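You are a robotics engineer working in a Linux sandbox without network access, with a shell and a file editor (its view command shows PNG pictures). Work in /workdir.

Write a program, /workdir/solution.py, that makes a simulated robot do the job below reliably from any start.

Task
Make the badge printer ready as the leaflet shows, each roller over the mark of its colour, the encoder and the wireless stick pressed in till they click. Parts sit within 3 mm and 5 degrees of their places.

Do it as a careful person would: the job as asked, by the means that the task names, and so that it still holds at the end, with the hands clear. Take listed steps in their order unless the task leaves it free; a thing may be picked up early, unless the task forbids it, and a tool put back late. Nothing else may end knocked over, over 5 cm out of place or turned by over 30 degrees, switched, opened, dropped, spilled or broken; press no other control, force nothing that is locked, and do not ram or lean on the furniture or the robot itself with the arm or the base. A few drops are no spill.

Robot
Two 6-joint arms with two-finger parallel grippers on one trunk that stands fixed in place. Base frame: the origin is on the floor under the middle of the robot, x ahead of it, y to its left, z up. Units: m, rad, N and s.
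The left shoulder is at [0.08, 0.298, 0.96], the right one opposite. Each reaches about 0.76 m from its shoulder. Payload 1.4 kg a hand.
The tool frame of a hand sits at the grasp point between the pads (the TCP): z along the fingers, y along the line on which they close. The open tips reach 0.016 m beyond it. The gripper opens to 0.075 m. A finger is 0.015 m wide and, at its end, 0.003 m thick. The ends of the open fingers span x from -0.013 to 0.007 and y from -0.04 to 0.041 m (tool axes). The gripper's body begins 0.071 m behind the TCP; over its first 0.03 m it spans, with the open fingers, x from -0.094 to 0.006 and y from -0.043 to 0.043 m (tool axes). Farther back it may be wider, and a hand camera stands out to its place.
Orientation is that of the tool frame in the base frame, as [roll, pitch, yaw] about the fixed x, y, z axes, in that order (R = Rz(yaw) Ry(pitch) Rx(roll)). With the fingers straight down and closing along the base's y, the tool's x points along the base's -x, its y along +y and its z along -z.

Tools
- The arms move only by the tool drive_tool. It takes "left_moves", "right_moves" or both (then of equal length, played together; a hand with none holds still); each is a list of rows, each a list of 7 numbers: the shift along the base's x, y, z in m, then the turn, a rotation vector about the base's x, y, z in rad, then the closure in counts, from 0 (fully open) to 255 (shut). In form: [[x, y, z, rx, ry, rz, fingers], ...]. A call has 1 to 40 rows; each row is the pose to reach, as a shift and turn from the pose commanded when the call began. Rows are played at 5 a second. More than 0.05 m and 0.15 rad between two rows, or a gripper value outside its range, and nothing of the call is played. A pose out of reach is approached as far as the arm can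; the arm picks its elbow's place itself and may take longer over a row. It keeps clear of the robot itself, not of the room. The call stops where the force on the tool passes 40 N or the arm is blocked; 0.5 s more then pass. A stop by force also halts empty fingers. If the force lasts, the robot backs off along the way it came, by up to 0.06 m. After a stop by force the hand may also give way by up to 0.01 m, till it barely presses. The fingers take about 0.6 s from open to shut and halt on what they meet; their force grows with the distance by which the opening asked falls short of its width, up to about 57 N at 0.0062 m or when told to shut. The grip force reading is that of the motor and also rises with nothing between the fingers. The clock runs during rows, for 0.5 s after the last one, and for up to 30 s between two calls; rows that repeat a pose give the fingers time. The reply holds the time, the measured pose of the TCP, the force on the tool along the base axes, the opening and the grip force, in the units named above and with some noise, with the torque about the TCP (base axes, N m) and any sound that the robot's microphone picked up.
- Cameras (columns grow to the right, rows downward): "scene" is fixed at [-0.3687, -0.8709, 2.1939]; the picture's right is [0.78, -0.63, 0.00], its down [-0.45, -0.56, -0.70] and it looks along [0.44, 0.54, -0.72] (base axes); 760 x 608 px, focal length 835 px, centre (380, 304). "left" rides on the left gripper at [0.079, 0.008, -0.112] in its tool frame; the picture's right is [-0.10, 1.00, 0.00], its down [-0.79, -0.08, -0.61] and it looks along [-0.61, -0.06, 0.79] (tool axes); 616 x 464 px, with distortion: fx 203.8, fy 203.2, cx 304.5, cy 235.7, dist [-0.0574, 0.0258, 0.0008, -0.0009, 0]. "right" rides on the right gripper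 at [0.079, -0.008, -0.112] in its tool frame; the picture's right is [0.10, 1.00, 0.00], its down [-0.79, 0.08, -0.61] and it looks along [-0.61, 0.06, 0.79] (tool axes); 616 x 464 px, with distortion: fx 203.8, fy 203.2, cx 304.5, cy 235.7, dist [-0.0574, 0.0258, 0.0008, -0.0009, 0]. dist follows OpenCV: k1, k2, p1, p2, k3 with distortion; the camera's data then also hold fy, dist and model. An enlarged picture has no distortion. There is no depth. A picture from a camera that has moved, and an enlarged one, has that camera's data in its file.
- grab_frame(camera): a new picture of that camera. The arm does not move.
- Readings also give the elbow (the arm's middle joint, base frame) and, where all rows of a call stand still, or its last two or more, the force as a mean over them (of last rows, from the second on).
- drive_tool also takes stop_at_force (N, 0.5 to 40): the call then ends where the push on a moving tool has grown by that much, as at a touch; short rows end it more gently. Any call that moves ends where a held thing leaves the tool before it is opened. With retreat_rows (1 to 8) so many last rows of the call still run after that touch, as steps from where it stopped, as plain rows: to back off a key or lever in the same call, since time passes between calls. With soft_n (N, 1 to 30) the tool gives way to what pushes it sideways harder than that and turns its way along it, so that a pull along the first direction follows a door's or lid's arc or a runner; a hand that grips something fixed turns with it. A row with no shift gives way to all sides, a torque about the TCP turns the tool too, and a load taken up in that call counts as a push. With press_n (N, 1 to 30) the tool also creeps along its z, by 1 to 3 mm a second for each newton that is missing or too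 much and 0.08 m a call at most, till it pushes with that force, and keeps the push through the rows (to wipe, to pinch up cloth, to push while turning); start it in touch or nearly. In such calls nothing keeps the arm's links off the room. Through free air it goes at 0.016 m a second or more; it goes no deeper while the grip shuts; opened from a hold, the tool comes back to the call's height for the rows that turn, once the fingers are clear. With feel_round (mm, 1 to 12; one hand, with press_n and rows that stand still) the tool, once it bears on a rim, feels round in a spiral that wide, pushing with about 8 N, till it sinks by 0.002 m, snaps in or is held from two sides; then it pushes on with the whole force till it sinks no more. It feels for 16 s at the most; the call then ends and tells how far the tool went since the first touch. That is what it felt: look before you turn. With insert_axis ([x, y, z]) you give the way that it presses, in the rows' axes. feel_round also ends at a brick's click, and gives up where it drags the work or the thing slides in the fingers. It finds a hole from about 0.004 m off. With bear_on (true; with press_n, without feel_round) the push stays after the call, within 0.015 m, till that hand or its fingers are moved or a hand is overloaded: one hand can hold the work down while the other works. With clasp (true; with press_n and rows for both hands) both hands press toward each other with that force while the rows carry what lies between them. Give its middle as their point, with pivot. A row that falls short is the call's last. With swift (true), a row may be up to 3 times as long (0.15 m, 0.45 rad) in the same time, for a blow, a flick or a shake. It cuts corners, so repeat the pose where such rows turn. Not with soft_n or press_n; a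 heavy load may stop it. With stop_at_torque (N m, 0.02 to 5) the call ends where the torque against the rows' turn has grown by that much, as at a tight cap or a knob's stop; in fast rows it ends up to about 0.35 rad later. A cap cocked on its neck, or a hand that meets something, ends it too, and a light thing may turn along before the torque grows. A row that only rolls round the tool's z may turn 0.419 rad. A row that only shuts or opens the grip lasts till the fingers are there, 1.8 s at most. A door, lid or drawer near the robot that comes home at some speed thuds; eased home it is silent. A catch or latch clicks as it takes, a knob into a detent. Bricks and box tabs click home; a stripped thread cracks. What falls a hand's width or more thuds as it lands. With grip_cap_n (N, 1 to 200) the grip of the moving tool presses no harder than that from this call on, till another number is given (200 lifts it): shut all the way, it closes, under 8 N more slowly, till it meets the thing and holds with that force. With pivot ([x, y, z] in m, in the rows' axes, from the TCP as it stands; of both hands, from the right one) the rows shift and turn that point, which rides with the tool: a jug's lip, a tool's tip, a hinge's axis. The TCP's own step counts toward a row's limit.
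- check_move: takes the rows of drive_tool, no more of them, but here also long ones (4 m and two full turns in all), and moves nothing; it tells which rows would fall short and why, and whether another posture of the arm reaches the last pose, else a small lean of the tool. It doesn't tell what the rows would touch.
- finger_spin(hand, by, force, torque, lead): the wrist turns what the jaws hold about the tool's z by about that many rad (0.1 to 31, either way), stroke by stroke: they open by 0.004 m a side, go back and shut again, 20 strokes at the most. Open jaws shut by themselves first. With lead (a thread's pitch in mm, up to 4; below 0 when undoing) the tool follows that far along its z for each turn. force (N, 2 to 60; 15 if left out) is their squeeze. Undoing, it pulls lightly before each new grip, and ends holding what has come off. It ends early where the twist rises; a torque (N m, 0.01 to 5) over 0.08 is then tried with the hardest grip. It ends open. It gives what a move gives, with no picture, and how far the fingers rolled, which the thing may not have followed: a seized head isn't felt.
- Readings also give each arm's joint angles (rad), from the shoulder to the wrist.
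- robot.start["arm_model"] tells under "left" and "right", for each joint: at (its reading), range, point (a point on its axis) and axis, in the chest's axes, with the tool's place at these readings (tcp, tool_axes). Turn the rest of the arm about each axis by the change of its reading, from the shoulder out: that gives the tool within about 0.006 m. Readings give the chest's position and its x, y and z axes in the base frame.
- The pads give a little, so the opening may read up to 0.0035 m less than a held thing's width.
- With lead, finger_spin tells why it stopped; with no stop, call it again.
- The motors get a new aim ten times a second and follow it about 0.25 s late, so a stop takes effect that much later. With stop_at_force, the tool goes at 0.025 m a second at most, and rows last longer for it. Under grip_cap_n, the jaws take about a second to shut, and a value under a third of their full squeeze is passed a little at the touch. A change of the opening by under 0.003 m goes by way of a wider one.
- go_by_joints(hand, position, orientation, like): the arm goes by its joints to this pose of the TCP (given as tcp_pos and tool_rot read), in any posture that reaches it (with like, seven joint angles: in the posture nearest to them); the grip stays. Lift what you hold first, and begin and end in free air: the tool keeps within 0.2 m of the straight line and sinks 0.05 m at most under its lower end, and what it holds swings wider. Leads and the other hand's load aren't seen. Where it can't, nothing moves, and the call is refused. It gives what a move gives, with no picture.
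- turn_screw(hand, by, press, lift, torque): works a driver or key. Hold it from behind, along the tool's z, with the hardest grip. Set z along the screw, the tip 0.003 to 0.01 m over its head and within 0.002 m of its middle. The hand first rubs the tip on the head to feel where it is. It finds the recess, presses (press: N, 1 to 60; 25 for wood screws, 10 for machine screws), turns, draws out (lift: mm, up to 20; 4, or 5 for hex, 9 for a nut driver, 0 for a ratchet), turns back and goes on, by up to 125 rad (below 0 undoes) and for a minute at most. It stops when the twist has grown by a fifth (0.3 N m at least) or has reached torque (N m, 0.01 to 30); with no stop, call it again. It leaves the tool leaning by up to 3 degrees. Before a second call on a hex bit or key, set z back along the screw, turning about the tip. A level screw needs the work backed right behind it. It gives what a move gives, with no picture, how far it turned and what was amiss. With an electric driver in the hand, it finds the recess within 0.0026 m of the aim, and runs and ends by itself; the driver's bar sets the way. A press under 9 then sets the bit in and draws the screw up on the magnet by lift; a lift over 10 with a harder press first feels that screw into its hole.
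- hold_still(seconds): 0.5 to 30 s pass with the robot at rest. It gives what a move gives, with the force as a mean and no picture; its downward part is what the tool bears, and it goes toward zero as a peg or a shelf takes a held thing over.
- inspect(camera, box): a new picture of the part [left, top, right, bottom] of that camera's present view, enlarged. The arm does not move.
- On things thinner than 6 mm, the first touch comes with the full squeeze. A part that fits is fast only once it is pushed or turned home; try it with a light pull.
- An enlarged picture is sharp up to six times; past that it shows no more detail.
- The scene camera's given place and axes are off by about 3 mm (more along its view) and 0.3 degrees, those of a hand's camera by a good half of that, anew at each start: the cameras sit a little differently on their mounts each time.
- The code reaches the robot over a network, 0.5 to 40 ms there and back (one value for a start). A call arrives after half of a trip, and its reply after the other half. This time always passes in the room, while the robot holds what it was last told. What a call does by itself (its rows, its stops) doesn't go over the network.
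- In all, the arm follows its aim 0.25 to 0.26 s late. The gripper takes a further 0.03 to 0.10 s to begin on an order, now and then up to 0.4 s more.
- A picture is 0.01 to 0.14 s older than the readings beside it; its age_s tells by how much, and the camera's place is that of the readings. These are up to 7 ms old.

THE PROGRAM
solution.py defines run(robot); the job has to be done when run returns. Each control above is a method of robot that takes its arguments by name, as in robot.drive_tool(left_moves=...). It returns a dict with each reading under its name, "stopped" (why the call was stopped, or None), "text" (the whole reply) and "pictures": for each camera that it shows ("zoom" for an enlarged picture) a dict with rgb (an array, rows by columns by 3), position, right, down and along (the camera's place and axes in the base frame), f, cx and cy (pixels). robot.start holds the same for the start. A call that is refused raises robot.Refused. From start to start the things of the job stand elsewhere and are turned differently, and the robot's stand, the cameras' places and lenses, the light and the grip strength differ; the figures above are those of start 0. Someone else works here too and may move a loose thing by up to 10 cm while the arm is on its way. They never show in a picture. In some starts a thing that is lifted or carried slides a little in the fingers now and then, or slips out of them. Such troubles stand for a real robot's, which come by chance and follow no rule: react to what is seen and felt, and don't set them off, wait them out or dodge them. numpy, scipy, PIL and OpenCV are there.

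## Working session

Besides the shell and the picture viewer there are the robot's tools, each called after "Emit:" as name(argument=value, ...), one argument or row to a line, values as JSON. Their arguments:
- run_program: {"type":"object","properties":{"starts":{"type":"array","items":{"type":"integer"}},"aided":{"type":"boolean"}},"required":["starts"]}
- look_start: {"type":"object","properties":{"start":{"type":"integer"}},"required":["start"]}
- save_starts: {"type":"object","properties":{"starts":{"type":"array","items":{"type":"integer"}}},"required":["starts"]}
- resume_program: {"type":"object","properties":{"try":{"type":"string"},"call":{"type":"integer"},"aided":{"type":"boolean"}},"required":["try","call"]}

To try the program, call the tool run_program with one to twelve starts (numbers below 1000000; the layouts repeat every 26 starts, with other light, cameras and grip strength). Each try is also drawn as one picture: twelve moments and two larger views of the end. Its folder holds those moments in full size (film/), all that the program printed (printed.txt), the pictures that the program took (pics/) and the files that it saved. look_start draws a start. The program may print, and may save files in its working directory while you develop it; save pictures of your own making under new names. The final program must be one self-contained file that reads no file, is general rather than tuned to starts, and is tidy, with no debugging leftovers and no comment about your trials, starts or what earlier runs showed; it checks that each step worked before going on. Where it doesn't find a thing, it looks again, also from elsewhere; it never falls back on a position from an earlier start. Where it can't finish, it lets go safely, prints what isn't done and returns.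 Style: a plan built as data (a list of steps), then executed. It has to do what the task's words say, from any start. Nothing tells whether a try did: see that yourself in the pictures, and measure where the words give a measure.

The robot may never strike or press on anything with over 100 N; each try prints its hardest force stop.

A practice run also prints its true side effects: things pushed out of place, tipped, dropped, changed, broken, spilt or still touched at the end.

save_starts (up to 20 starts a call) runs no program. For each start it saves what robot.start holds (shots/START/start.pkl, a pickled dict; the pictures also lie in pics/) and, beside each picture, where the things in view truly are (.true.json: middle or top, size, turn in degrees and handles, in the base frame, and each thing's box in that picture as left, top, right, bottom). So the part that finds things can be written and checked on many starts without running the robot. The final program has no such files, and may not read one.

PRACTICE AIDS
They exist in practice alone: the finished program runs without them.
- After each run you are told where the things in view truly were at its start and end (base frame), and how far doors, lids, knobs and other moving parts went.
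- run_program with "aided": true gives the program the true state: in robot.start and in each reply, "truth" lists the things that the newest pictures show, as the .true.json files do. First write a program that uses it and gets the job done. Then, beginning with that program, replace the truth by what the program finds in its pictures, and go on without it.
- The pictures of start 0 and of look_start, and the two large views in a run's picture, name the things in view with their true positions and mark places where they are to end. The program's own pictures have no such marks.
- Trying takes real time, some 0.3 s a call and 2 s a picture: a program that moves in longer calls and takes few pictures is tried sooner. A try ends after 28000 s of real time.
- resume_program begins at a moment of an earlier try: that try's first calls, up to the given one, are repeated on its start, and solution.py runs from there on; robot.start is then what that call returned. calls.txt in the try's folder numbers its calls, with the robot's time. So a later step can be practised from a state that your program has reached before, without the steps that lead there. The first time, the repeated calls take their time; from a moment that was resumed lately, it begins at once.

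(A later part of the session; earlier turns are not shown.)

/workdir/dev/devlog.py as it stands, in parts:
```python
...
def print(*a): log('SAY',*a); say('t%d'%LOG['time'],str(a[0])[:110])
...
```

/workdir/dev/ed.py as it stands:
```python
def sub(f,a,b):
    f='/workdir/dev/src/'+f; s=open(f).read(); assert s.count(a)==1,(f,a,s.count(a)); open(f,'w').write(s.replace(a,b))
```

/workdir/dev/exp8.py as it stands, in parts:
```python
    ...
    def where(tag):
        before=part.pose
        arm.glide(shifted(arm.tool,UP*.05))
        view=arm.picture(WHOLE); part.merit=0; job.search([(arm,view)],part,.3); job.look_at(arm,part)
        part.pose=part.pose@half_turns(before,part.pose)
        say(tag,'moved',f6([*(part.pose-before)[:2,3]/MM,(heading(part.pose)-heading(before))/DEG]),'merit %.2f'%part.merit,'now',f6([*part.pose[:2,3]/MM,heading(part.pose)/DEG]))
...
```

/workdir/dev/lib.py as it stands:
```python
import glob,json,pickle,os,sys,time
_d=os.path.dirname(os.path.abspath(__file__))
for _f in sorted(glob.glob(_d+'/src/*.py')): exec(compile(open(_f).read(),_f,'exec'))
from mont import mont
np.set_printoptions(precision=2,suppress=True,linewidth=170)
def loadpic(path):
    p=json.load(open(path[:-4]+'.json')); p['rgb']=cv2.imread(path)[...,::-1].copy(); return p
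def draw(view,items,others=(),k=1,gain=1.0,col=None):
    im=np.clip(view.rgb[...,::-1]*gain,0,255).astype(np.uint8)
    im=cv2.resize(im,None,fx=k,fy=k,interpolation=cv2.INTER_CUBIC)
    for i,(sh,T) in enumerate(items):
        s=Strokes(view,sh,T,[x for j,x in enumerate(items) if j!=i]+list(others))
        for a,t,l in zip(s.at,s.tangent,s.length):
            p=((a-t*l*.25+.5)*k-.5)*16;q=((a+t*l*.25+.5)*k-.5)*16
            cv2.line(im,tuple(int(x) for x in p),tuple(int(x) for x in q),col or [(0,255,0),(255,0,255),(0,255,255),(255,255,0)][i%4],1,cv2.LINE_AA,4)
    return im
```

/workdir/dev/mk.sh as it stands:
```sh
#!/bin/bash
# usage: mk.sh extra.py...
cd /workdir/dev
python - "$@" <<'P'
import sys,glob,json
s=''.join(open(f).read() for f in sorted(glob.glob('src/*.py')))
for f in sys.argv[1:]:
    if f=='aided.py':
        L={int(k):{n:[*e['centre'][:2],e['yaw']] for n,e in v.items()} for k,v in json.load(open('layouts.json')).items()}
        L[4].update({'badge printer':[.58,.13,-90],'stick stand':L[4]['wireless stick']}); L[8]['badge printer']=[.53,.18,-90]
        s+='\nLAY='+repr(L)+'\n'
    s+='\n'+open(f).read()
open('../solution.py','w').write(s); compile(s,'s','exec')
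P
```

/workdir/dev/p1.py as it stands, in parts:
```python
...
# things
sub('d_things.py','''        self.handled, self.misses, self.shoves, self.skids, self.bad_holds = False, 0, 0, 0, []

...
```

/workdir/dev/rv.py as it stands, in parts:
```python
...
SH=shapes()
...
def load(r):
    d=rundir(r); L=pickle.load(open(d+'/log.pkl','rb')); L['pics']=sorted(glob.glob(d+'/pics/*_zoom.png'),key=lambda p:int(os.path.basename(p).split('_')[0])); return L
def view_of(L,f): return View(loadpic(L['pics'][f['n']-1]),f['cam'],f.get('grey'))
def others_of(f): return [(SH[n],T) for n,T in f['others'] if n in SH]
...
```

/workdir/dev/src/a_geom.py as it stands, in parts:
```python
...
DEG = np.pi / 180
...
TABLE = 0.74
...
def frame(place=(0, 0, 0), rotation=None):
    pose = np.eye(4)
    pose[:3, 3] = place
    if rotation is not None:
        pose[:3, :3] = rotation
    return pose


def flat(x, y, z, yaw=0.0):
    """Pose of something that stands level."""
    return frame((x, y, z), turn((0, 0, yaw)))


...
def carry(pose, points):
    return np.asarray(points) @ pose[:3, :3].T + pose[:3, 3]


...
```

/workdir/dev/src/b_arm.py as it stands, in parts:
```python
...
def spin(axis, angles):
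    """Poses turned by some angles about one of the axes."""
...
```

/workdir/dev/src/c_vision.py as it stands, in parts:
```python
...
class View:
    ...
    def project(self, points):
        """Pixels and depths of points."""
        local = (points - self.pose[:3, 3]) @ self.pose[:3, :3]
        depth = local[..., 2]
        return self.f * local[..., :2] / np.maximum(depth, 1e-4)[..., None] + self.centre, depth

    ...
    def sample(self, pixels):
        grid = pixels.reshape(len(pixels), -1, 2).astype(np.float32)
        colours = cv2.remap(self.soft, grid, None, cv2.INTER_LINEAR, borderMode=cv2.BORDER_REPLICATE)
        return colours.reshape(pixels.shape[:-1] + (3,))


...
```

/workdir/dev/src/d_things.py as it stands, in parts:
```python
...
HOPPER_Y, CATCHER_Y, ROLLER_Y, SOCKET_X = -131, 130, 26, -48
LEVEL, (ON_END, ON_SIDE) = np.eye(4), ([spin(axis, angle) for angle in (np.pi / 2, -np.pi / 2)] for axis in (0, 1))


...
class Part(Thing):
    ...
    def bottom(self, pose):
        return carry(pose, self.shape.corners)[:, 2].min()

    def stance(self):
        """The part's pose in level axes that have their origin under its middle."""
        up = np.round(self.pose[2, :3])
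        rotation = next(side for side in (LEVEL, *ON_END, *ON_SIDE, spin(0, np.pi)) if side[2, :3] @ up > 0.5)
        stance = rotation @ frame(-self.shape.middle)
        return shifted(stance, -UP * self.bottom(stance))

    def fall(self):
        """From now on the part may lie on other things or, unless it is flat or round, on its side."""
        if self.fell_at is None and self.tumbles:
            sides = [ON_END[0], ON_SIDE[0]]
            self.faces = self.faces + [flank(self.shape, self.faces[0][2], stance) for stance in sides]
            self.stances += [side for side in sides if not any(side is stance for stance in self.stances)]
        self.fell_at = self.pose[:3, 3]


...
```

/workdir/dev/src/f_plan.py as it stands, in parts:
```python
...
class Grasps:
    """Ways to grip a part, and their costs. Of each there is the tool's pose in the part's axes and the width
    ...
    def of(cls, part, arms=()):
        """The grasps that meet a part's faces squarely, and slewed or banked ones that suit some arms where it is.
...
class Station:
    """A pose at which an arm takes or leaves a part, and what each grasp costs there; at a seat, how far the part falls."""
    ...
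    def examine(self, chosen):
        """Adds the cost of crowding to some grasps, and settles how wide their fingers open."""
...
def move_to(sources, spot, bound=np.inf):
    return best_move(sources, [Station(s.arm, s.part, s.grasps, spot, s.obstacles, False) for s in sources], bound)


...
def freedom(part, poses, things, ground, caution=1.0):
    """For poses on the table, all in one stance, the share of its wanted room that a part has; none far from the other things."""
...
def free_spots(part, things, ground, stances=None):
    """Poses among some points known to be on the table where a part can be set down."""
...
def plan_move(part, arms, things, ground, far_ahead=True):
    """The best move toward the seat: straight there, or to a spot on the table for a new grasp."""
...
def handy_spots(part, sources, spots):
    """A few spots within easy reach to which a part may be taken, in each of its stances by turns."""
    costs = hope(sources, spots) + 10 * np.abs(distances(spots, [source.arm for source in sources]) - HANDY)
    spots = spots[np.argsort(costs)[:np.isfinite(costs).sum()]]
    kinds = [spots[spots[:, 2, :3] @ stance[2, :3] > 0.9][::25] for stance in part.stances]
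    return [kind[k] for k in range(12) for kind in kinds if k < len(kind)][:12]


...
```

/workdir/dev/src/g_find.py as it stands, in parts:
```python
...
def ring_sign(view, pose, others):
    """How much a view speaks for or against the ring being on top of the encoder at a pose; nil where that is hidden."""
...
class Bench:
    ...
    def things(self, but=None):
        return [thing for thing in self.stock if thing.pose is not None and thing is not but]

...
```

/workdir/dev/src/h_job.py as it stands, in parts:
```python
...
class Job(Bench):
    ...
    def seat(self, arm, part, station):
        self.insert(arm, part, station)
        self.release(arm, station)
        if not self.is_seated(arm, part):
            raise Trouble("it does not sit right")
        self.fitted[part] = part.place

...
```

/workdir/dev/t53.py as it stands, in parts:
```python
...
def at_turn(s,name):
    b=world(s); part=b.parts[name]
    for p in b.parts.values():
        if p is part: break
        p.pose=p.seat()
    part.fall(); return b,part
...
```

```bash
cd /workdir/dev; cat > t73.py <<'E'
from t53 import *
def cases(name,seed,layouts):
    rng=np.random.default_rng(seed)
    for s in layouts:
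        for k in range(2):
            b,p=at_turn(s,name); home=p.pose; seat=p.seat()
            st=[LEVEL,*ON_END,*ON_SIDE,spin(0,np.pi)][:(6 if name=='encoder' else 5) if p.tumbles else 1]
            while True:
                S=st[rng.integers(len(st))]
                if name=='wireless stick' and S is LEVEL: continue
                xy=home[:2,3]+(seat-home)[:2,3]*rng.uniform(.1,.9)+rng.normal(size=2)*.02
                T=flat(*xy,TABLE-p.bottom(S),rng.uniform(0,6.3))@S
                if freedom(p,T[None],b.things(),b.ground,.1)[0]>=1: break
            p.pose=T; yield s,k,b,p
if __name__=='__main__':
  for name,which in (('wireless stick',[(2,1),(4,0),(6,1)]),('encoder',[(1,1)])):
    for s,k,b,p in cases(name,0,[0,1,2,3,4,5,6]):
        if (s,k) not in which: continue
        others=[t for t in b.things() if t is not p]; obst=[(t.shape,t.pose) for t in others]
        print(s,name,np.round(p.pose[:3],2).tolist())
        g=Grasps.of(p,b.arms); src=[Station(a,p,g,p.pose,obst,True) for a in b.arms]
        for st in src:
            st.examine(np.argsort(g.costs+st.costs)[:4000]); c=np.where(st.gaps>0,g.costs+st.costs,np.inf); o=np.argsort(c)[:4]
            print('  ',st.arm.name,np.isfinite(c).sum(),[(round(c[i],1),round(g.met_widths[i]*1000),int(np.arccos(-st.tools[i][2,2])/DEG)) for i in o])
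        spots=free_spots(p,others,b.ground); hs=handy_spots(p,src,spots)
        moved=copy(p)
        for moved.pose in hs:
            m=move_to(src,moved.pose); print('    ',np.round(moved.pose[:2,3],2),np.round(moved.pose[2,:3]),np.round(moved.pose[:2,2],1),m and round(m.cost,1),m and bool(plan_move(moved,b.arms,others,b.ground,False)))
E
timeout 550 python t73.py
```

```text
2 wireless stick [[0.0, 0.41, -0.91, 0.47], [-0.0, 0.91, 0.41, 0.13], [1.0, 0.0, 0.0, 0.74]]
   left 20 [(np.float64(1.5), 18, 10), (np.float64(1.6), 18, 14), (np.float64(1.6), 18, 20), (np.float64(1.7), 18, 10)]
   right 0 [(np.float64(inf), 18, 90), (np.float64(inf), 18, 95), (np.float64(inf), 18, 100), (np.float64(inf), 18, 105)]
4 wireless stick [[0.0, 0.64, -0.77, 0.5], [-0.0, 0.77, 0.64, 0.11], [1.0, 0.0, 0.0, 0.74]]
   left 6 [(np.float64(2.4), 18, 40), (np.float64(2.5), 18, 40), (np.float64(2.5), 18, 45), (np.float64(2.7), 18, 50)]
   right 0 [(np.float64(inf), 18, 90), (np.float64(inf), 18, 95), (np.float64(inf), 18, 100), (np.float64(inf), 18, 105)]
6 wireless stick [[-0.0, 0.88, 0.47, 0.42], [-0.0, -0.47, 0.88, 0.3], [1.0, 0.0, 0.0, 0.74]]
   left 14 [(np.float64(2.4), 18, 35), (np.float64(2.4), 18, 14), (np.float64(2.5), 18, 40), (np.float64(2.8), 18, 45)]
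   right 0 [(np.float64(inf), 18, 90), (np.float64(inf), 18, 95), (np.float64(inf), 18, 100), (np.float64(inf), 18, 105)]
1 encoder [[-0.98, 0.0, 0.19, 0.46], [-0.19, -0.0, -0.98, 0.4], [0.0, -1.0, 0.0, 0.75]]
   left 28 [(np.float64(0.2), 30, 15), (np.float64(0.3), 30, 10), (np.float64(0.3), 30, 10), (np.float64(1.1), 30, 15)]
   right 0 [(np.float64(inf), 18, 90), (np.float64(inf), 18, 90), (np.float64(inf), 18, 90), (np.float64(inf), 18, 90)]
```

```bash
cd /workdir/dev; cat > p3.py <<'E'
from ed import sub
sub('d_things.py','''            self.stances += [side for side in sides if not any(side is stance for stance in self.stances)]
''','''            sides += [] if self.ring_signs is None else [ON_END[1], UPSIDE_DOWN]
            self.stances += [side for side in sides if not any(side is stance for stance in self.stances)]
''')
sub('d_things.py','''        up = np.round(self.pose[2, :3])
        rotation = next(side for side in (LEVEL, *ON_END, *ON_SIDE, spin(0, np.pi)) if side[2, :3] @ up > 0.5)
''','''        rotation = max((LEVEL, *ON_END, *ON_SIDE, UPSIDE_DOWN), key=lambda side: side[2, :3] @ self.pose[2, :3])
''')
sub('d_things.py','''LEVEL, (ON_END, ON_SIDE) = np.eye(4), ([spin(axis, angle) for angle in (np.pi / 2, -np.pi / 2)] for axis in (0, 1))
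''','''LEVEL, UPSIDE_DOWN = np.eye(4), spin(0, np.pi)
ON_END, ON_SIDE = ([spin(axis, angle) for angle in (np.pi / 2, -np.pi / 2)] for axis in (0, 1))
''')
E
python p3.py; sed -i 's/^        st=\[LEVEL.*$/        st=p.stances/' t72.py
(timeout 420 python t72.py encoder 1 1 13 14 15 16 17 18 > o1.txt 2>&1 &) ; timeout 420 python t72.py 'wireless stick' 1 2 4 6 13 14 15 16 17 18 19 20 > o2.txt 2>&1; sleep 5; cat o1.txt o2.txt
```

```text
1 encoder [0.45 0.41] d24 up [0. 0. 1.] L0.3 w30 t10d/b82>t10d/b43 up2 1s | 1s
1 encoder [0.43 0.49] d104 up [ 0.  0. -1.] L8.8 w30 t40u/b86>t50d/b113 up1 + L2.5 w30 t35u/b58>t55d/b56 up2 22s | 22s
13 encoder [0.38 0.12] d77 up [0. 0. 1.] L0.0 w30 t0d/b82>t0d/b49 up2 1s | 1s
13 encoder [0.37 0.12] d82 up [-1.  0.  0.] R3.7 w18 t50d/b73>t40u/b56 up2 + L0.0 w30 t0d/b96>t0d/b49 up2 9s | 9s
14 encoder [0.39 0.08] d46 up [ 0. -1.  0.] L5.2 w30 t15d/b86>t15d/b79 up1 + L2.5 w30 t35u/b49>t55d/b56 up2 18s | 19s
14 encoder [0.41 0.07] d29 up [ 0. -1.  0.] R5.2 w30 t10u/b50>t10u/b53 up1 + L2.5 w30 t35u/b92>t55d/b56 up2 24s | 24s
15 encoder [0.47 0.28] d82 up [0. 0. 1.] L2.5 w18 t40d/b78>t40d/b42 up2 1s | 1s
15 encoder [0.54 0.21] d7 up [-1.  0.  0.] L8.0 w20 t45d/b93>t45d/b113 up0 + L2.6 w18 t40u/b74>t50d/b61 up2 15s | 16s
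16 encoder [0.52 0.13] d28 up [ 0. -1.  0.] L9.1 w33 t50d/b77>t40u/b79 up2 skew + L2.2 w18 t35d/b101>t35d/b42 up2 11s | 11s
16 encoder [0.49 0.15] d67 up [0. 0. 1.] L2.2 w18 t35d/b79>t35d/b42 up2 1s | 1s
17 encoder [0.44 0.16] d10 up [ 0. -1.  0.] L7.9 w30 t35d/b113>t35d/b110 up1 + L2.5 w30 t35u/b107>t55d/b59 up2 26s | 26s
17 encoder [0.39 0.14] d60 up [0. 1. 0.] L5.0 w30 t5d/b93>t5d/b100 up1 + L2.5 w30 t35u/b100>t55d/b59 up2 23s | 23s
18 encoder [0.46 0.29] d41 up [0. 0. 1.] L1.6 w18 t30d/b86>t30d/b55 up2 1s | 1s
18 encoder [0.44 0.29] d56 up [ 0.  0. -1.] L10.2 w18 t50d/b98>t40u/b93 up0 + L3.1 w18 t30u/b78>t60d/b96 up2 22s | 22s
12 encoder [0.55 0.24] d17 up [1. 0. 0.] L7.9 w21 t50d/b107>t40u/b112 up2 skew + L2.2 w18 t35d/b110>t35d/b42 up2 13s | 13s
12 encoder [0.52 0.24] d8 up [1. 0. 0.] L8.5 w18 t55d/b114>t35u/b87 up2 + L2.2 w18 t35d/b86>t35d/b42 up2 27s | 27s
2 wireless stick [0.49 0.13] d6 up [ 0. -1.  0.] noshove FAIL 12s | 15s
2 wireless stick [0.47 0.11] d38 up [0. 1. 0.] L2.7 w9 t50d/b101>t40u/b55 up2 1s | 1s
4 wireless stick [0.49 0.1 ] d21 up [-1.  0.  0.] L3.2 w18 t35u/b69>t55d/b115 up2 4s | 4s
4 wireless stick [0.5  0.13] d4 up [ 0. -1.  0.] L10.6 w38 t45d/b99>t45d/b113 up1 + L2.7 w9 t50d/b81>t40u/b42 up2 19s | 19s
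6 wireless stick [0.44 0.3 ] d16 up [-1.  0.  0.] L4.1 w18 t35u/b99>t55d/b127 up2 4s | 4s
6 wireless stick [0.41 0.2 ] d53 up [0. 1. 0.] L6.7 w9 t5d/b97>t5d/b99 up1 + L4.1 w9 t50d/b112>t40u/b44 up2 12s | 12s
13 wireless stick [0.41 0.19] d24 up [-1.  0.  0.] L3.4 w18 t40d/b113>t40d/b110 up0 + L6.7 w18 t20u/b42>t70d/b140 up2 18s | 19s
13 wireless stick [0.45 0.2 ] d15 up [-1.  0.  0.] L2.7 w18 t30d/b118>t30d/b100 up0 + L4.3 w18 t35u/b100>t55d/b128 up2 20s | 20s
14 wireless stick [0.38 0.15] d84 up [0. 1. 0.] L5.0 w9 t0d/b94>t0d/b98 up1 + L2.5 w9 t50d/b111>t40u/b56 up2 11s | 11s
14 wireless stick [0.41 0.17] d46 up [ 0. -1.  0.] L3.9 w9 t50d/b98>t40u/b56 up2 3s | 3s
15 wireless stick [0.5 0.1] d61 up [0. 1. 0.] FAIL 62s | 62s
15 wireless stick [0.5  0.09] d58 up [0. 1. 0.] FAIL 34s | 34s
16 wireless stick [0.55 0.15] d8 up [-1.  0.  0.] L10.1 w18 t50d/b81>t50d/b87 up0 + L3.1 w18 t25u/b85>t65d/b111 up2 2s | 2s
16 wireless stick [0.54 0.13] d27 up [0. 1. 0.] FAIL 21s | 21s
17 wireless stick [0.42 0.13] d27 up [-1.  0.  0.] L1.8 w18 t5u/b84>t5u/b84 up0 + L6.2 w18 t20u/b106>t70d/b139 up2 10s | 10s
17 wireless stick [0.43 0.17] d32 up [0. 1. 0.] L5.0 w9 t0d/b84>t0d/b103 up1 + L2.5 w9 t35u/b102>t55d/b64 up2 7s | 7s
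18 wireless stick [0.43 0.13] d52 up [-1.  0.  0.] L1.8 w18 t20d/b88>t20d/b104 up0 + L5.0 w18 t15u/b48>t75d/b129 up2 30s | 30s
18 wireless stick [0.38 0.15] d130 up [0. 1. 0.] L5.9 w9 t0d/b94>t0d/b70 up1 + L2.7 w9 t50d/b90>t40u/b42 up2 7s | 7s
19 wireless stick [0.4  0.37] d7 up [0. 1. 0.] FAIL 29s | 29s
19 wireless stick [0.4 0.4] d9 up [-1.  0.  0.] L2.6 w18 t25d/b122>t25d/b86 up0 + L5.2 w18 t35u/b71>t55d/b134 up2 7s | 7s
20 wireless stick [0.45 0.19] d10 up [ 0. -1.  0.] L4.6 w9 t50d/b123>t40u/b44 up2 3s | 3s
20 wireless stick [0.45 0.19] d9 up [0. 1. 0.] L12.0 w38 t40d/b120>t40d/b110 up1 + L4.1 w9 t50d/b106>t40u/b44 up2 9s | 9s
```

```bash
cd /workdir/dev; pkill -f t72.py; ./mk.sh devlog.py
```

```text
(no output)
```

Emit:
run_program(
  starts=[141,43,70,71],
)

```text
start 141: the program ran to its end; ended at 451 s after 166 calls; force stops 0; side effects: none; picture: runs/037_start141/film.png
truly, at the start (base frame, m): feed roller middle [0.439, 0.417, 0.757], turned -97.0 degrees; cleaning roller middle [0.445, 0.464, 0.757], turned -97.0 degrees; ribbon cassette middle [0.42, 0.267, 0.754], turned -31.0 degrees; printer hood middle [0.406, 0.604, 0.78], turned -121.0 degrees; card hopper middle [0.431, -0.27, 0.766], turned -169.0 degrees; blank card stack middle [0.594, -0.03, 0.75], turned -3.0 degrees; card weight middle [0.597, -0.148, 0.75], turned 60.0 degrees; hopper lid middle [0.382, 0.047, 0.751], turned 42.0 degrees; card catcher middle [0.419, -0.143, 0.754], turned 55.0 degrees; card encoder middle [0.686, 0.33, 0.75], turned -39.0 degrees; wireless stick middle [0.408, 0.171, 0.769], turned -85.0 degrees; roller rest middle [0.442, 0.44, 0.752], turned -97.0 degrees; stick stand middle [0.408, 0.171, 0.749], turned -85.0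 degrees
truly, at the end (base frame, m): feed roller middle [0.58, 0.256, 0.815], turned -90.0 degrees; cleaning roller middle [0.581, 0.204, 0.815], turned -90.0 degrees; ribbon cassette middle [0.42, 0.267, 0.754], turned -31.0 degrees; printer hood middle [0.406, 0.604, 0.78], turned -121.0 degrees; card hopper middle [0.431, -0.27, 0.766], turned -169.0 degrees; blank card stack middle [0.594, -0.03, 0.75], turned -3.0 degrees; card weight middle [0.597, -0.148, 0.75], turned 60.0 degrees; hopper lid middle [0.382, 0.047, 0.751], turned 42.0 degrees; card catcher middle [0.419, -0.143, 0.754], turned 55.0 degrees; card encoder middle [0.629, 0.453, 0.75], turned -29.0 degrees; wireless stick middle [0.408, 0.171, 0.769], turned -85.0 degrees; roller rest middle [0.442, 0.439, 0.752], turned -98.0 degrees; stick stand middle [0.408, 0.171, 0.749], turned -85.0 degrees
t127 encoder: it has rolled over
t145 encoder: it is not where it was
t206 encoder: it has rolled over
t222 encoder: it has rolled over
t415 encoder: it has rolled over
t415 Stopped: no grasp reaches it. Not done: press the encoder in till it clicks; put the ribbon cassette in; put t

start 43: the program ran to its end; ended at 723 s after 366 calls; force stops 0; side effects: none; picture: runs/037_start43/film.png
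truly, at the start (base frame, m): feed roller middle [0.363, 0.214, 0.757], turned -72.0 degrees; cleaning roller middle [0.348, 0.259, 0.757], turned -72.0 degrees; ribbon cassette middle [0.356, 0.383, 0.754], turned 146.0 degrees; printer hood middle [0.59, 0.497, 0.78], turned -38.0 degrees; card hopper middle [0.664, -0.167, 0.766], turned 29.0 degrees; blank card stack middle [0.352, -0.237, 0.75], turned 42.0 degrees; card weight middle [0.501, -0.18, 0.75], turned 63.0 degrees; hopper lid middle [0.345, -0.011, 0.751], turned -150.0 degrees; card catcher middle [0.702, -0.343, 0.754], turned -101.0 degrees; card encoder middle [0.365, 0.09, 0.75], turned 21.0 degrees; wireless stick middle [0.415, 0.109, 0.769], turned -103.0 degrees; roller rest middle [0.356, 0.236, 0.752], turned -72.0 degrees; stick stand middle [0.415, 0.109, 0.749], turned -103.0 degrees; badge printer middle [0.53, 0.13, 0.79], turned -90.0 degrees; printer leaflet middle [0.722, 0.151, 0.873], turned -88.0 degrees
truly, at the end (base frame, m): feed roller middle [0.531, 0.156, 0.815], turned -90.0 degrees; cleaning roller middle [0.531, 0.104, 0.815], turned -90.0 degrees; ribbon cassette middle [0.53, 0.13, 0.843], turned -90.0 degrees; printer hood middle [0.53, 0.129, 0.842], turned -90.0 degrees; card hopper middle [0.531, -0.002, 0.828], turned 90.0 degrees; blank card stack middle [0.531, -0.003, 0.816], turned -90.0 degrees; card weight middle [0.531, -0.002, 0.836], turned 90.0 degrees; hopper lid middle [0.531, -0.001, 0.859], turned 90.0 degrees; card catcher middle [0.531, 0.26, 0.816], turned -90.0 degrees; card encoder middle [0.53, 0.13, 0.812], turned -91.0 degrees; wireless stick middle [0.481, 0.26, 0.821], turned -91.0 degrees; roller rest middle [0.357, 0.238, 0.752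], turned -73.0 degrees
t712 The printer is ready.

start 70: the program ran to its end; ended at 811 s after 400 calls; force stops 0; side effects: none; picture: runs/037_start70/film.png
truly, at the start (base frame, m): feed roller middle [0.398, 0.191, 0.757], turned -121.0 degrees; cleaning roller middle [0.422, 0.232, 0.757], turned -121.0 degrees; ribbon cassette middle [0.471, 0.476, 0.754], turned -73.0 degrees; printer hood middle [0.603, 0.551, 0.78], turned -104.0 degrees; card hopper middle [0.509, -0.187, 0.766], turned -45.0 degrees; blank card stack middle [0.542, -0.316, 0.75], turned 143.0 degrees; card weight middle [0.406, -0.237, 0.75], turned -100.0 degrees; hopper lid middle [0.421, -0.034, 0.751], turned -116.0 degrees; card catcher middle [0.706, -0.304, 0.754], turned 85.0 degrees; card encoder middle [0.426, 0.35, 0.75], turned 83.0 degrees; wireless stick middle [0.401, 0.111, 0.769], turned -94.0 degrees; roller rest middle [0.41, 0.211, 0.752], turned -121.0 degrees
truly, at the end (base frame, m): feed roller middle [0.581, 0.156, 0.815], turned -90.0 degrees; cleaning roller middle [0.58, 0.103, 0.815], turned -90.0 degrees; ribbon cassette middle [0.58, 0.13, 0.843], turned -90.0 degrees; printer hood middle [0.58, 0.13, 0.842], turned -90.0 degrees; card hopper middle [0.58, -0.001, 0.828], turned -90.0 degrees; blank card stack middle [0.58, 0.0, 0.816], turned -90.0 degrees; card weight middle [0.582, 0.0, 0.836], turned -90.0 degrees; hopper lid middle [0.58, -0.001, 0.859], turned -90.0 degrees; card catcher middle [0.58, 0.26, 0.816], turned -90.0 degrees; wireless stick middle [0.531, 0.26, 0.821], turned -90.0 degrees; roller rest middle [0.411, 0.211, 0.752], turned -121.0 degrees
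t805 The printer is ready.

start 71: the program ran to its end; ended at 707 s after 328 calls; force stops 0; side effects: none; picture: runs/037_start71/film.png
truly, at the start (base frame, m): feed roller middle [0.29, 0.409, 0.757], turned -69.0 degrees; cleaning roller middle [0.273, 0.454, 0.757], turned -69.0 degrees; ribbon cassette middle [0.306, 0.658, 0.754], turned 107.0 degrees; printer hood middle [0.626, 0.676, 0.78], turned -15.0 degrees; card hopper middle [0.509, -0.021, 0.766], turned -53.0 degrees; blank card stack middle [0.292, -0.004, 0.75], turned 136.0 degrees; card weight middle [0.329, -0.129, 0.75], turned -119.0 degrees; hopper lid middle [0.315, 0.124, 0.751], turned -45.0 degrees; card catcher middle [0.738, -0.051, 0.754], turned -77.0 degrees; card encoder middle [0.518, 0.529, 0.75], turned 133.0 degrees; wireless stick middle [0.339, 0.297, 0.769], turned -90.0 degrees; roller rest middle [0.282, 0.431, 0.752], turned -69.0 degrees; stick stand middle [0.339, 0.297, 0.749], turned -90.0 degrees; badge printer middle [0.48, 0.28, 0.79], turned -90.0 degrees
truly, at the end (base frame, m): feed roller middle [0.479, 0.306, 0.815], turned -90.0 degrees; cleaning roller middle [0.48, 0.254, 0.815], turned -90.0 degrees; ribbon cassette middle [0.48, 0.279, 0.843], turned 90.0 degrees; printer hood middle [0.48, 0.28, 0.842], turned -90.0 degrees; card hopper middle [0.48, 0.149, 0.828], turned -90.0 degrees; blank card stack middle [0.48, 0.149, 0.816], turned 90.0 degrees; card weight middle [0.479, 0.15, 0.836], turned -90.0 degrees; hopper lid middle [0.479, 0.15, 0.859], turned -90.0 degrees; card catcher middle [0.48, 0.41, 0.816], turned -90.0 degrees; card encoder middle [0.48, 0.28, 0.812], turned -91.0 degrees; wireless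 stick middle [0.432, 0.41, 0.821], turned -90.0 degrees; roller rest middle [0.283, 0.432, 0.752], turned -69.0 degrees; stick stand middle [0.338, 0.297, 0.749], turned -91.0 degrees; badge printer middle [0.48, 0.28, 0.79], turned -90.0 degrees
t703 The printer is ready.
```

```bash
cd /workdir/dev; grep -a -v "^  [lr] p" ../runs/037_start141/log.txt | sed -n '40,175p' | cut -c1-170
```

```text
    pic16 catcher q0.62 n68 d[-0.1 -0.0 -0.9 -0.1 0.0 -0.0] sd[0.5 0.5 1.1 0.2 0.3 0.3]
    pic13 encoder q0.75 n8 d[0.0 -0.1 -0.1 0.0 0.0 0.2] sd[0.7 1.1 1.9 0.4 0.4 3.9]
ROUND [13, 14, 15, 16] prin1.00 leaf0.73 rest0.61 stan0.69 enco0.57 cass0.56 hood0.69 hopp0.62 stac0.63 weig0.61 lid0.52 catc0.73
SHOVE encoder left top from [697.5 313.9 49.6] to [702.9 343.4 49.6] at [0.0 0.0 20.0] tilt32 [-1. 72. 30. 49.  5. 75.] c26 11s
    pic17 printer q0.57 n149 d[0.6 2.4 2.3 -0.2 0.5 -0.1] sd[1.8 2.4 1.8 0.3 0.3 0.3]
    pic18 encoder q0.18 n13 d[0.5 0.1 0.3 -0.0 0.0 -0.2] sd[1.2 1.4 0.6 0.3 0.2 2.8]
    pic18 encoder q0.58 n44 d[0.4 0.0 -6.6 -0.1 0.2 -0.1] sd[3.8 3.8 3.6 0.7 0.6 2.9]
    pic19 encoder q0.74 n16 d[-0.0 0.0 -0.0 -0.0 0.0 -0.0] sd[0.3 0.4 0.4 0.3 0.4 0.4]
    pic20 encoder q0.43 n34 d[-0.7 0.8 -0.6 0.2 -0.1 0.1] sd[1.1 1.0 0.8 0.3 0.3 0.4]
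    pic20 encoder q0.44 n35 d[-0.6 0.9 -0.5 0.4 -0.3 0.2] sd[3.7 3.7 3.6 0.7 0.7 0.7]
    pic21 WIDE q0.52 n18 d[24.6 7.1 -1.6 0.1 0.0 0.0] sd[13.6 14.0 1.3 0.3 0.3 12.0]
    pic21 WIDE q0.52 n17 d[11.6 -0.3 -1.5 0.1 0.0 0.1] sd[13.6 14.0 1.3 0.3 0.3 12.0]
    pic21 WIDE q0.52 n17 d[-1.4 -7.8 -1.5 0.0 0.1 0.0] sd[13.6 14.0 1.3 0.3 0.3 12.0]
    pic21 encoder q0.58 n20 d[-0.2 -0.7 -1.0 0.0 0.1 -0.2] sd[6.3 7.3 1.3 0.3 0.3 5.0]
SHOVED [710.0 336.8 49.3]
SHOVE encoder left top from [710.0 336.8 49.3] to [715.5 366.3 49.3] at [0.0 0.0 20.0] tilt36 [ 2. 72. 31. 44.  6. 75.] c45 9s
    pic22 printer q0.60 n87 d[0.6 0.6 2.4 0.0 0.0 0.1] sd[1.5 2.1 1.3 0.3 0.3 0.4]
    pic23 encoder q0.40 n30 d[-1.4 2.9 -1.8 0.4 0.3 -0.2] sd[1.5 1.7 0.6 0.2 0.2 0.9]
    pic23 encoder q0.64 n47 d[-2.1 1.5 -3.7 1.0 0.6 -0.6] sd[3.9 3.9 3.6 0.6 0.6 1.1]
    pic23 encoder q0.49 n30 d[-0.0 0.8 0.3 0.0 -0.4 -0.0] sd[4.2 0.6 4.7 0.3 3.1 0.3]
    pic23 encoder q0.55 n41 d[-0.0 1.4 -0.2 0.2 -0.2 -0.0] sd[5.5 3.5 5.9 0.7 3.1 0.7]
SAY encoder: it has rolled over
SHOVE encoder left top from [702.8 343.1 48.5] to [709.1 372.4 47.0] at [-10.0 9.0 5.0] tilt34 [  4.  71.  33.  47. -17. -90.] c48 8s
    pic24 printer q0.48 n127 d[0.6 0.7 -2.8 0.5 0.2 0.6] sd[1.6 2.0 1.6 0.3 0.3 0.3]
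    pic24 printer q0.49 n127 d[0.5 0.9 -2.9 0.6 0.3 0.6] sd[4.1 4.2 4.2 0.7 0.7 0.7]
    pic25 encoder q0.26 n20 d[-3.1 -0.9 -1.6 -0.0 0.8 -0.2] sd[1.4 0.6 1.6 0.2 0.7 0.2]
    pic25 encoder q0.34 n26 d[-4.9 0.6 -3.5 -0.2 1.1 -1.0] sd[3.8 3.6 3.9 0.6 0.9 0.6]
    pic26 encoder q0.16 n2 d[0.1 -0.0 -1.5 0.0 0.0 -0.0] sd[1.4 0.6 1.6 0.2 0.7 0.2]
    pic26 encoder q0.43 n8 d[-2.7 -1.6 -1.8 0.1 0.1 -0.1] sd[3.8 3.6 3.9 0.6 0.9 0.6]
SAY encoder: it is not where it was
    pic27 printer q0.62 n461 d[1.0 1.0 -0.1 0.2 -0.2 0.0] sd[2.3 2.7 1.8 0.3 0.3 0.3]
    pic28 printer q0.49 n32 d[0.0 0.1 0.1 0.0 0.0 -0.0] sd[0.3 0.3 0.3 0.1 0.1 0.1]
    pic28 printer q0.50 n33 d[-0.0 0.1 0.6 0.0 -0.0 0.0] sd[5.3 4.9 4.3 0.6 0.6 0.6]
    pic30 printer q0.65 n316 d[-1.2 1.3 2.8 0.1 -0.0 0.1] sd[3.2 2.7 2.6 0.3 0.3 0.4]
    pic29 card weight q0.64 n26 d[-0.0 -0.1 -0.3 -0.0 -0.0 0.0] sd[0.7 0.8 1.0 0.2 0.2 0.4]
    pic30 card weight q0.64 n26 d[-0.1 -0.0 -0.2 -0.0 -0.0 -0.0] sd[0.5 0.4 0.8 0.2 0.2 0.4]
    pic29 card stack q0.54 n3 d[0.1 0.0 -0.0 0.0 -0.0 0.0] sd[0.4 0.5 0.6 0.2 0.2 0.5]
    pic29 card stack q0.62 n4 d[0.4 0.7 -0.2 0.1 -0.0 0.1] sd[4.9 4.9 3.8 0.6 0.6 0.8]
    pic30 card stack q0.64 n25 d[0.1 -0.2 -0.2 0.0 -0.0 0.1] sd[0.4 0.5 0.6 0.2 0.2 0.5]
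    pic30 encoder q0.07 n0 d[0.3 -0.7 -0.1 -0.0 0.0 -2.4] sd[1.5 1.6 0.7 0.2 0.2 10.2]
    pic30 encoder q0.46 n2 d[-1.7 -1.3 -3.3 -0.1 0.3 -2.2] sd[5.3 7.2 6.5 0.6 0.6 10.2]
ROUND [27, 28, 29, 30] prin1.00 leaf0.73 rest0.45 stan0.45 enco0.49 cass0.45 hood0.45 hopp0.45 stac0.57 weig0.58 lid0.45 catc0.45
    pic31 printer q0.63 n272 d[-0.9 -1.2 -0.8 -0.1 0.1 -0.1] sd[1.7 2.6 1.7 0.3 0.2 0.3]
    pic32 printer q0.58 n37 d[0.0 -0.1 0.0 0.0 -0.0 -0.0] sd[0.5 0.4 0.5 0.1 0.2 0.1]
    pic34 printer q0.65 n296 d[-2.9 0.9 -1.3 -0.1 0.1 0.2] sd[2.6 2.7 2.3 0.3 0.3 0.3]
    pic31 roller rest q0.22 n20 d[0.2 -0.2 -0.3 -0.0 -0.0 -0.0] sd[0.7 0.5 0.8 0.2 0.2 0.2]
    pic31 roller rest q0.64 n59 d[-2.5 -0.3 -3.5 -0.1 0.2 0.3] sd[4.6 4.7 3.7 0.6 0.6 0.6]
    pic32 roller rest q0.64 n60 d[0.2 0.0 -0.4 0.0 -0.1 0.0] sd[0.9 0.4 1.7 0.4 0.4 0.4]
    pic34 roller rest q0.15 n4 d[-0.3 0.0 0.4 0.0 0.0 -0.0] sd[0.6 0.7 0.8 0.2 0.2 0.2]
    pic34 roller rest q0.68 n20 d[-1.4 -2.3 -4.2 -0.3 0.0 0.1] sd[7.6 4.6 7.1 0.6 0.6 0.6]
    pic31 ribbon cassette q0.63 n87 d[0.6 -0.9 -1.2 0.0 -0.0 0.1] sd[0.7 1.1 1.9 0.4 0.4 0.4]
    pic34 ribbon cassette q0.53 n73 d[3.1 0.3 -1.9 -0.1 -0.1 0.1] sd[3.0 1.3 2.0 0.5 0.4 0.4]
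    pic34 ribbon cassette q0.54 n74 d[3.5 0.4 -2.2 -0.0 -0.2 0.0] sd[5.7 6.1 5.9 0.8 0.7 0.7]
    pic32 hood q0.70 n49 d[-0.4 -0.3 -1.2 0.1 0.2 -0.1] sd[0.8 0.7 1.5 0.3 0.3 0.3]
    pic31 stick stand q0.75 n25 d[0.3 0.0 -0.3 0.0 -0.0 0.1] sd[0.6 0.6 1.0 0.2 0.3 1.4]
    pic34 stick stand q0.74 n26 d[0.2 -0.1 -0.1 0.0 0.0 -0.1] sd[0.8 1.2 1.3 0.3 0.3 1.2]
    pic31 card weight q0.71 n17 d[-0.2 -0.2 -0.4 -0.0 -0.0 0.0] sd[0.8 0.7 1.6 0.2 0.2 0.3]
    pic33 card weight q0.68 n17 d[0.0 1.2 1.0 0.1 -0.0 -0.1] sd[0.9 1.6 2.3 0.2 0.3 0.3]
    pic34 card weight q0.68 n17 d[0.0 0.2 0.0 0.0 -0.0 -0.0] sd[0.8 0.9 1.2 0.2 0.3 0.3]
    pic31 hopper lid q0.68 n31 d[0.1 0.0 -0.1 -0.0 0.0 0.0] sd[0.6 0.5 0.8 0.2 0.2 0.5]
    pic34 hopper lid q0.43 n20 d[-0.3 -0.2 -0.1 0.1 -0.1 0.0] sd[0.6 0.7 0.9 0.3 0.2 0.4]
    pic34 hopper lid q0.38 n18 d[-1.3 1.0 2.2 0.3 -0.1 0.2] sd[4.8 4.8 4.1 0.7 0.6 0.7]
    pic33 hopper q0.65 n64 d[0.1 -0.2 -0.2 0.0 -0.0 -0.0] sd[0.7 0.9 1.2 0.3 0.2 0.3]
    pic31 card stack q0.68 n11 d[-0.0 0.0 0.0 -0.0 -0.0 0.0] sd[0.5 0.6 0.6 0.2 0.2 0.4]
    pic33 card stack q0.66 n12 d[0.1 0.0 0.1 -0.0 0.0 0.0] sd[0.4 0.5 0.7 0.2 0.2 0.4]
    pic34 card stack q0.66 n15 d[0.0 -0.0 0.1 -0.0 0.0 -0.0] sd[0.4 0.5 0.6 0.2 0.2 0.4]
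    pic31 catcher q0.79 n4 d[-0.1 -0.1 -0.2 -0.0 0.0 0.0] sd[0.7 0.5 0.7 0.2 0.2 0.2]
    pic33 catcher q0.75 n67 d[0.1 -0.1 0.0 0.0 0.0 -0.0] sd[0.4 0.3 0.7 0.2 0.2 0.2]
    pic34 catcher q0.76 n68 d[0.0 -0.0 0.0 0.0 -0.0 -0.0] sd[0.3 0.3 0.6 0.2 0.2 0.2]
ROUND [31, 32, 33, 34] prin1.00 leaf0.73 rest0.61 stan0.67 enco0.49 cass0.61 hood0.66 hopp0.62 stac0.57 weig0.61 lid0.62 catc0.73
FOUND printer [589.5 218.5 -1.5], leaflet [851.9 262.2 2.4], roller rest [457.7 432.6 -9.0], stick stand [414.8 164.1 4.6], feed roller [453.9 408.9 -9.0], cleaning rolle
SHOVE encoder left top from [700.5 338.9 49.2] to [713.6 407.6 49.2] at [0.0 0.0 20.0] tilt38 [  3.  67.  41.  40. -20. -91.] c65 5s
    pic35 printer q0.51 n125 d[0.1 -0.9 -2.0 0.3 0.2 0.3] sd[1.5 1.9 1.5 0.3 0.3 0.3]
    pic35 printer q0.51 n124 d[0.0 -0.7 -2.1 0.5 0.3 0.3] sd[4.1 4.2 4.1 0.7 0.7 0.7]
    pic36 encoder q0.14 n8 d[-2.2 -3.6 -0.7 -0.0 0.1 11.2] sd[1.5 1.6 0.6 0.2 0.2 10.2]
    pic36 encoder q0.50 n38 d[2.9 -5.8 -5.7 0.0 -0.1 0.3] sd[3.9 3.9 3.5 0.6 0.6 10.2]
    pic36 encoder q0.30 n23 d[1.5 0.5 -1.2 -0.1 -0.1 0.3] sd[3.9 0.6 4.1 0.3 3.1 0.3]
    pic36 encoder q0.37 n29 d[-3.2 5.0 -0.6 -0.2 0.1 -1.2] sd[5.3 3.6 5.4 0.7 3.1 0.7]
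SAY encoder: it has rolled over
SHOVE encoder left top from [694.1 346.2 49.4] to [699.6 375.7 49.3] at [-10.0 9.0 15.0] tilt34 [  3.  72.  31.  49. -19. -91.] c69 8s
    pic37 printer q0.49 n121 d[-3.1 -0.3 3.9 -0.0 0.1 -0.0] sd[1.7 2.1 1.3 0.3 0.3 0.5]
    pic37 printer q0.49 n121 d[-3.2 -0.1 3.8 0.1 0.2 -0.0] sd[4.2 4.3 4.1 0.7 0.7 0.8]
    pic38 encoder q0.11 n8 d[0.2 0.0 1.7 -0.0 -0.0 0.0] sd[1.0 0.6 1.0 0.2 0.4 0.2]
    pic38 encoder q0.39 n29 d[-4.8 0.0 2.7 -0.1 0.3 -1.1] sd[3.7 3.5 3.7 0.6 0.7 0.6]
    pic39 encoder q0.42 n7 d[-0.0 -0.0 -0.0 0.0 0.0 0.0] sd[0.6 0.6 0.2 0.3 0.3 0.3]
    pic39 encoder q0.44 n8 d[0.1 -0.4 -0.3 0.1 0.1 0.0] sd[3.6 3.5 3.6 0.7 0.7 0.7]
    pic40 encoder q0.35 n26 d[-0.3 -0.3 -0.7 -0.0 0.2 -0.2] sd[1.1 0.9 1.0 0.3 0.3 0.3]
    pic40 encoder q0.36 n27 d[-0.7 0.0 -0.6 -0.0 0.3 -0.3] sd[3.7 3.6 3.7 0.7 0.7 0.7]
    pic40 encoder q0.31 n23 d[-1.7 -1.3 -0.6 -0.1 0.2 0.4] sd[3.5 3.6 0.6 0.3 0.3 3.0]
    pic40 encoder q0.47 n34 d[3.5 -0.3 -4.7 -0.2 -0.8 -0.1] sd[5.0 5.0 3.6 0.7 0.7 3.1]
SAY encoder: it has rolled over
SHOVE encoder left top from [704.5 340.3 49.6] to [717.2 409.1 48.3] at [-6.8 0.0 20.0] tilt38 [  3.  68.  41.  41. -20. -91.] c75 5s
    pic41 printer q0.37 n99 d[-1.0 2.6 -1.9 0.1 0.0 -0.1] sd[2.5 2.8 1.3 0.3 0.3 0.6]
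    pic41 printer q0.37 n100 d[-0.7 2.7 -2.6 0.0 -0.3 -0.0] sd[4.5 4.6 4.1 0.7 0.7 0.8]
    pic42 encoder q0.48 n35 d[-0.3 -0.1 0.3 0.0 -0.1 -0.0] sd[1.5 1.4 0.6 0.2 0.2 0.4]
    pic42 encoder q0.49 n36 d[-0.3 -0.1 0.3 0.1 -0.3 -0.0] sd[3.9 3.8 3.5 0.6 0.6 0.7]
    pic43 encoder q0.46 n8 d[0.0 0.1 -0.0 0.0 -0.0 -0.0] sd[0.4 0.2 0.3 0.2 0.2 0.2]
    pic43 encoder q0.51 n9 d[1.4 0.5 -1.3 0.1 -0.1 -0.0] sd[3.6 3.6 3.5 0.6 0.6 0.6]
    pic44 encoder q0.48 n34 d[-0.5 -0.7 -0.6 0.0 -0.1 0.0] sd[1.1 1.0 0.8 0.2 0.2 0.3]
    pic44 encoder q0.51 n36 d[-0.3 -0.6 -0.7 -0.1 -0.3 0.0] sd[3.7 3.7 3.6 0.6 0.6 0.7]
    pic45 WIDE q0.00 n0 d[6.3 1.4 0.0 -0.0 -0.0 -0.2] sd[13.2 13.2 1.3 0.3 0.3 12.0]
    pic45 WIDE q0.43 n15 d[19.2 8.0 -1.4 0.1 0.1 1.0] sd[13.2 13.2 1.3 0.3 0.3 12.0]
    pic45 WIDE q0.41 n14 d[-10.8 -9.9 -1.4 0.1 0.1 1.7] sd[13.2 13.2 1.3 0.3 0.3 12.0]
    pic45 encoder q0.46 n16 d[0.6 0.1 -0.7 0.1 0.0 0.2] sd[5.4 5.5 1.3 0.3 0.3 5.0]
    pic45 encoder q0.48 n16 d[2.6 0.4 -2.9 0.1 -0.4 0.1] sd[6.5 6.6 3.7 0.7 0.7 5.0]
SHOVED [717.9 393.5 50.4]
SHOVE encoder left top from [717.9 393.5 50.4] to [664.4 437.5 54.2] at [10.0 -4.0 20.0] tilt42 [11. 78. 22. 45. 19. 89.] c91 2s
    pic46 printer q0.60 n26 d[0.6 1.0 -1.2 -0.0 -0.2 -0.1] sd[1.4 1.8 1.6 0.3 0.3 0.3]
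    pic47 encoder q0.37 n27 d[-0.4 -0.1 -1.7 0.3 0.0 -0.4] sd[1.8 1.6 0.8 0.3 0.3 0.8]
    pic47 encoder q0.57 n42 d[-1.6 -2.2 -4.0 0.3 -0.1 -0.7] sd[4.0 3.9 3.6 0.7 0.7 1.0]
    pic48 encoder q0.63 n14 d[-0.0 -0.1 -0.0 -0.0 -0.0 -0.0] sd[0.3 0.4 0.4 0.3 0.3 0.3]
    pic49 encoder q0.50 n43 d[-0.8 0.4 -0.6 -0.1 0.0 -0.1] sd[1.0 1.1 0.9 0.3 0.3 0.4]
    pic49 encoder q0.52 n44 d[-0.5 0.7 -0.3 -0.1 -0.2 0.2] sd[3.7 3.7 3.6 0.7 0.7 0.7]
    pic50 WIDE q0.66 n24 d[1.0 25.2 -2.7 0.1 0.1 6.4] sd[13.2 13.2 1.4 0.3 0.3 12.0]
    pic50 WIDE q0.64 n23 d[0.9 -9.3 -2.4 0.0 0.1 4.4] sd[13.2 13.2 1.3 0.3 0.3 12.0]
    pic50 WIDE q0.10 n4 d[-1.5 -22.6 0.4 -0.0 -0.0 2.6] sd[13.2 13.2 1.3 0.3 0.3 12.0]
    pic50 encoder q0.73 n27 d[-0.3 -0.9 -0.9 -0.0 0.0 -0.0] sd[5.5 5.5 1.3 0.3 0.3 5.0]
SHOVED [699.7 409.2 56.2]
SHOVE encoder left top from [699.7 409.2 56.2] to [641.9 447.5 60.1] at [10.0 -4.0 20.0] tilt42 [ 15.  73.  34.  34.   1. -62.] c107 2s
    pic51 printer q0.64 n108 d[-0.8 0.5 -2.1 0.1 0.0 -0.1] sd[1.5 1.8 1.6 0.3 0.3 0.3]
    pic52 encoder q0.65 n37 d[0.1 0.4 -0.3 0.1 -0.1 0.2] sd[1.7 1.8 0.6 0.2 0.3 0.9]
    pic53 encoder q0.77 n10 d[0.8 1.0 -0.2 0.0 0.0 0.1] sd[1.1 1.0 0.8 0.2 0.2 0.3]
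    pic54 WIDE q0.01 n0 d[2.3 -16.2 0.3 -0.0 -0.0 -0.4] sd[13.2 13.2 1.4 0.3 0.3 12.0]
    pic54 WIDE q0.65 n25 d[-1.9 30.8 -1.5 0.0 -0.0 0.9] sd[13.2 13.2 1.3 0.3 0.3 12.0]
    pic54 WIDE q0.64 n25 d[-3.1 -3.7 -1.5 0.0 -0.0 -0.9] sd[13.2 13.2 1.3 0.3 0.3 12.0]
    pic54 encoder q0.67 n26 d[0.4 -0.2 -0.5 -0.0 -0.1 0.2] sd[5.4 5.4 1.3 0.3 0.3 5.0]
SHOVED [643.3 442.9 59.5]
PLAN feed roller left cost0.5 w22 gap 39 tilt25d q[ 18  33 100  27   9  24] -> tilt25d q[-5 51 53 54 -3 -4] to [588.6 244.4 810.7]  c120 0.2s
    pic55 roller rest q0.49 n159 d[-0.6 -0.6 -3.8 0.1 0.3 0.0] sd[1.6 1.7 1.2 0.3 0.3 0.3]
    pic55 roller rest q0.47 n153 d[0.1 -0.7 -4.6 -0.1 0.0 0.1] sd[4.0 4.0 3.7 0.7 0.7 0.7]
    pic55 feed roller q0.39 n17 d[0.1 0.3 -0.2 0.0 0.0 -0.1] sd[1.0 1.0 0.4 0.2 0.2 1.0]
    pic56 roller rest q0.62 n100 d[0.2 -0.1 -0.2 -0.0 -0.0 0.0] sd[0.3 0.2 0.3 0.2 0.2 0.1]
    pic57 roller rest q0.50 n173 d[-0.9 -0.6 -1.1 0.0 0.0 0.1] sd[0.8 1.0 0.7 0.2 0.2 0.2]
    pic57 roller rest q0.49 n170 d[-0.5 -0.6 -1.5 0.1 -0.1 0.2] sd[3.6 3.7 3.6 0.6 0.6 0.6]
    pic57 feed roller q0.45 n19 d[0.2 0.0 -0.1 0.0 0.0 0.0] sd[0.4 0.3 0.4 0.2 0.2 0.3]
  fingers 0.0 -> 20.1
```

```bash
cd /workdir/dev; grep -a -v "^  [lr] p" ../runs/037_start141/log.txt | tail -14 | cut -c1-170; cat > rv2.py <<'E'
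# like rv.py, but draws the last fit of each picture before/after: python rv2.py RUN pic:index ...
from rv import *
L=load(sys.argv[1]); ims=[]
for a in sys.argv[2:]:
    n,k=map(int,a.split(':')); f=[f for f in L['fits'] if f['n']==n][k]; v=view_of(L,f)
    im=draw(v,[(SH[f['name']],f['pose'])],others_of(f),gain=200/np.percentile(v.rgb,97)); cv2.putText(im,a+' q%.2f'%f['q'],(4,16),0,.6,(255,255,255),2); ims.append(cv2.resize(im,(616,462)))
    if f['name']=='encoder':
        P=f['pose']@frame((0,0,.01))@spin(0,np.arange(4)*np.pi/2)@frame((0,0,-.01)); o=[]
        for T in P:
            i,r,u=v.sample(v.project(carry(T,RINGS))[0]).sum(-1).swapaxes(0,1); o.append(np.median(1-r/(np.minimum(i,u)+1),1).max())
        print(a,[ring_sign(v,T,others_of(f)) for T in P],np.array(o))
while len(ims)%2 and len(ims)>1: ims.append(ims[0]*0)
cv2.imwrite('ov.png',np.vstack([np.hstack(ims[i:i+2]) for i in range(0,len(ims),2)]))
E
python rv2.py 037_start141 20:0 23:1 36:1 42:0 47:1 73:0
```

```text
    pic70 ? q0.61 n430 d[0.0 -0.4 -0.1 -0.0 -0.0 -0.1] sd[0.9 1.4 0.8 0.2 0.2 0.2]
    pic70 cleaning roller q0.66 n21 d[0.2 0.1 0.2 -0.0 0.0 -0.1] sd[0.5 0.5 0.4 0.2 0.2 0.4]
    pic70 cleaning roller q0.68 n21 d[0.6 0.1 0.2 -0.7 -0.1 -0.2] sd[5.0 5.0 5.0 6.0 6.0 6.0]
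    pic70 cleaning roller q0.67 n20 d[0.3 0.4 0.3 -0.0 0.0 -0.1] sd[0.5 0.5 0.4 0.2 0.2 0.4]
DONE cleaning roller True [0.2 0.3 0.2 -0.0 0.0 -0.1] t406
PLAN encoder left cost5.9 w30 gap 48 tilt45d q[21 68 42 41 31 41] -> tilt45d q[ 20  46  87  17 -33 -38] to [504.0 533.5 740.0]  c163 3.9s
    pic71 encoder q0.62 n46 d[-3.1 -0.9 1.7 -0.3 -0.1 -0.5] sd[2.1 2.0 1.3 0.3 0.3 0.7]
    pic71 encoder q0.36 n26 d[-0.0 -0.3 1.3 0.0 0.3 0.1] sd[3.4 0.5 3.5 0.2 3.0 0.2]
    pic71 encoder q0.48 n35 d[-0.1 1.5 1.4 2.0 -0.0 0.1] sd[5.0 3.5 5.0 0.6 3.1 0.6]
SAY encoder: it has rolled over
SHOVE none
SHOVE none
PLAN encoder none
SAY Stopped: no grasp reaches it. Not done: press the encoder in till it clicks; put the ribbon cassette in; put the hood on; stand the hopper in its place; put the blank
20:0 [3, 0, 0, -1] [ 0.67  0.62 -0.02  0.  ]
23:1 [3, 0, 0, -1] [ 0.68  0.6  -0.02 -0.01]
36:1 [3, 0, 0, 0] [ 0.69 -0.01  0.    0.  ]
42:0 [3, 0, 0, 0] [ 0.67 -0.01  0.    0.  ]
47:1 [3, 0, 0, -1] [0.7  0.37 0.   0.  ]Traceback (most recent call last):
  File "/workdir/dev/rv2.py", line 5, in <module>
    n,k=map(int,a.split(':')); f=[f for f in L['fits'] if f['n']==n][k]; v=view_of(L,f)
                                 ~~~~~~~~~~~~~~~~~~~~~~~~~~~~~~~~~~~^^^
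IndexError: list index out of range
```

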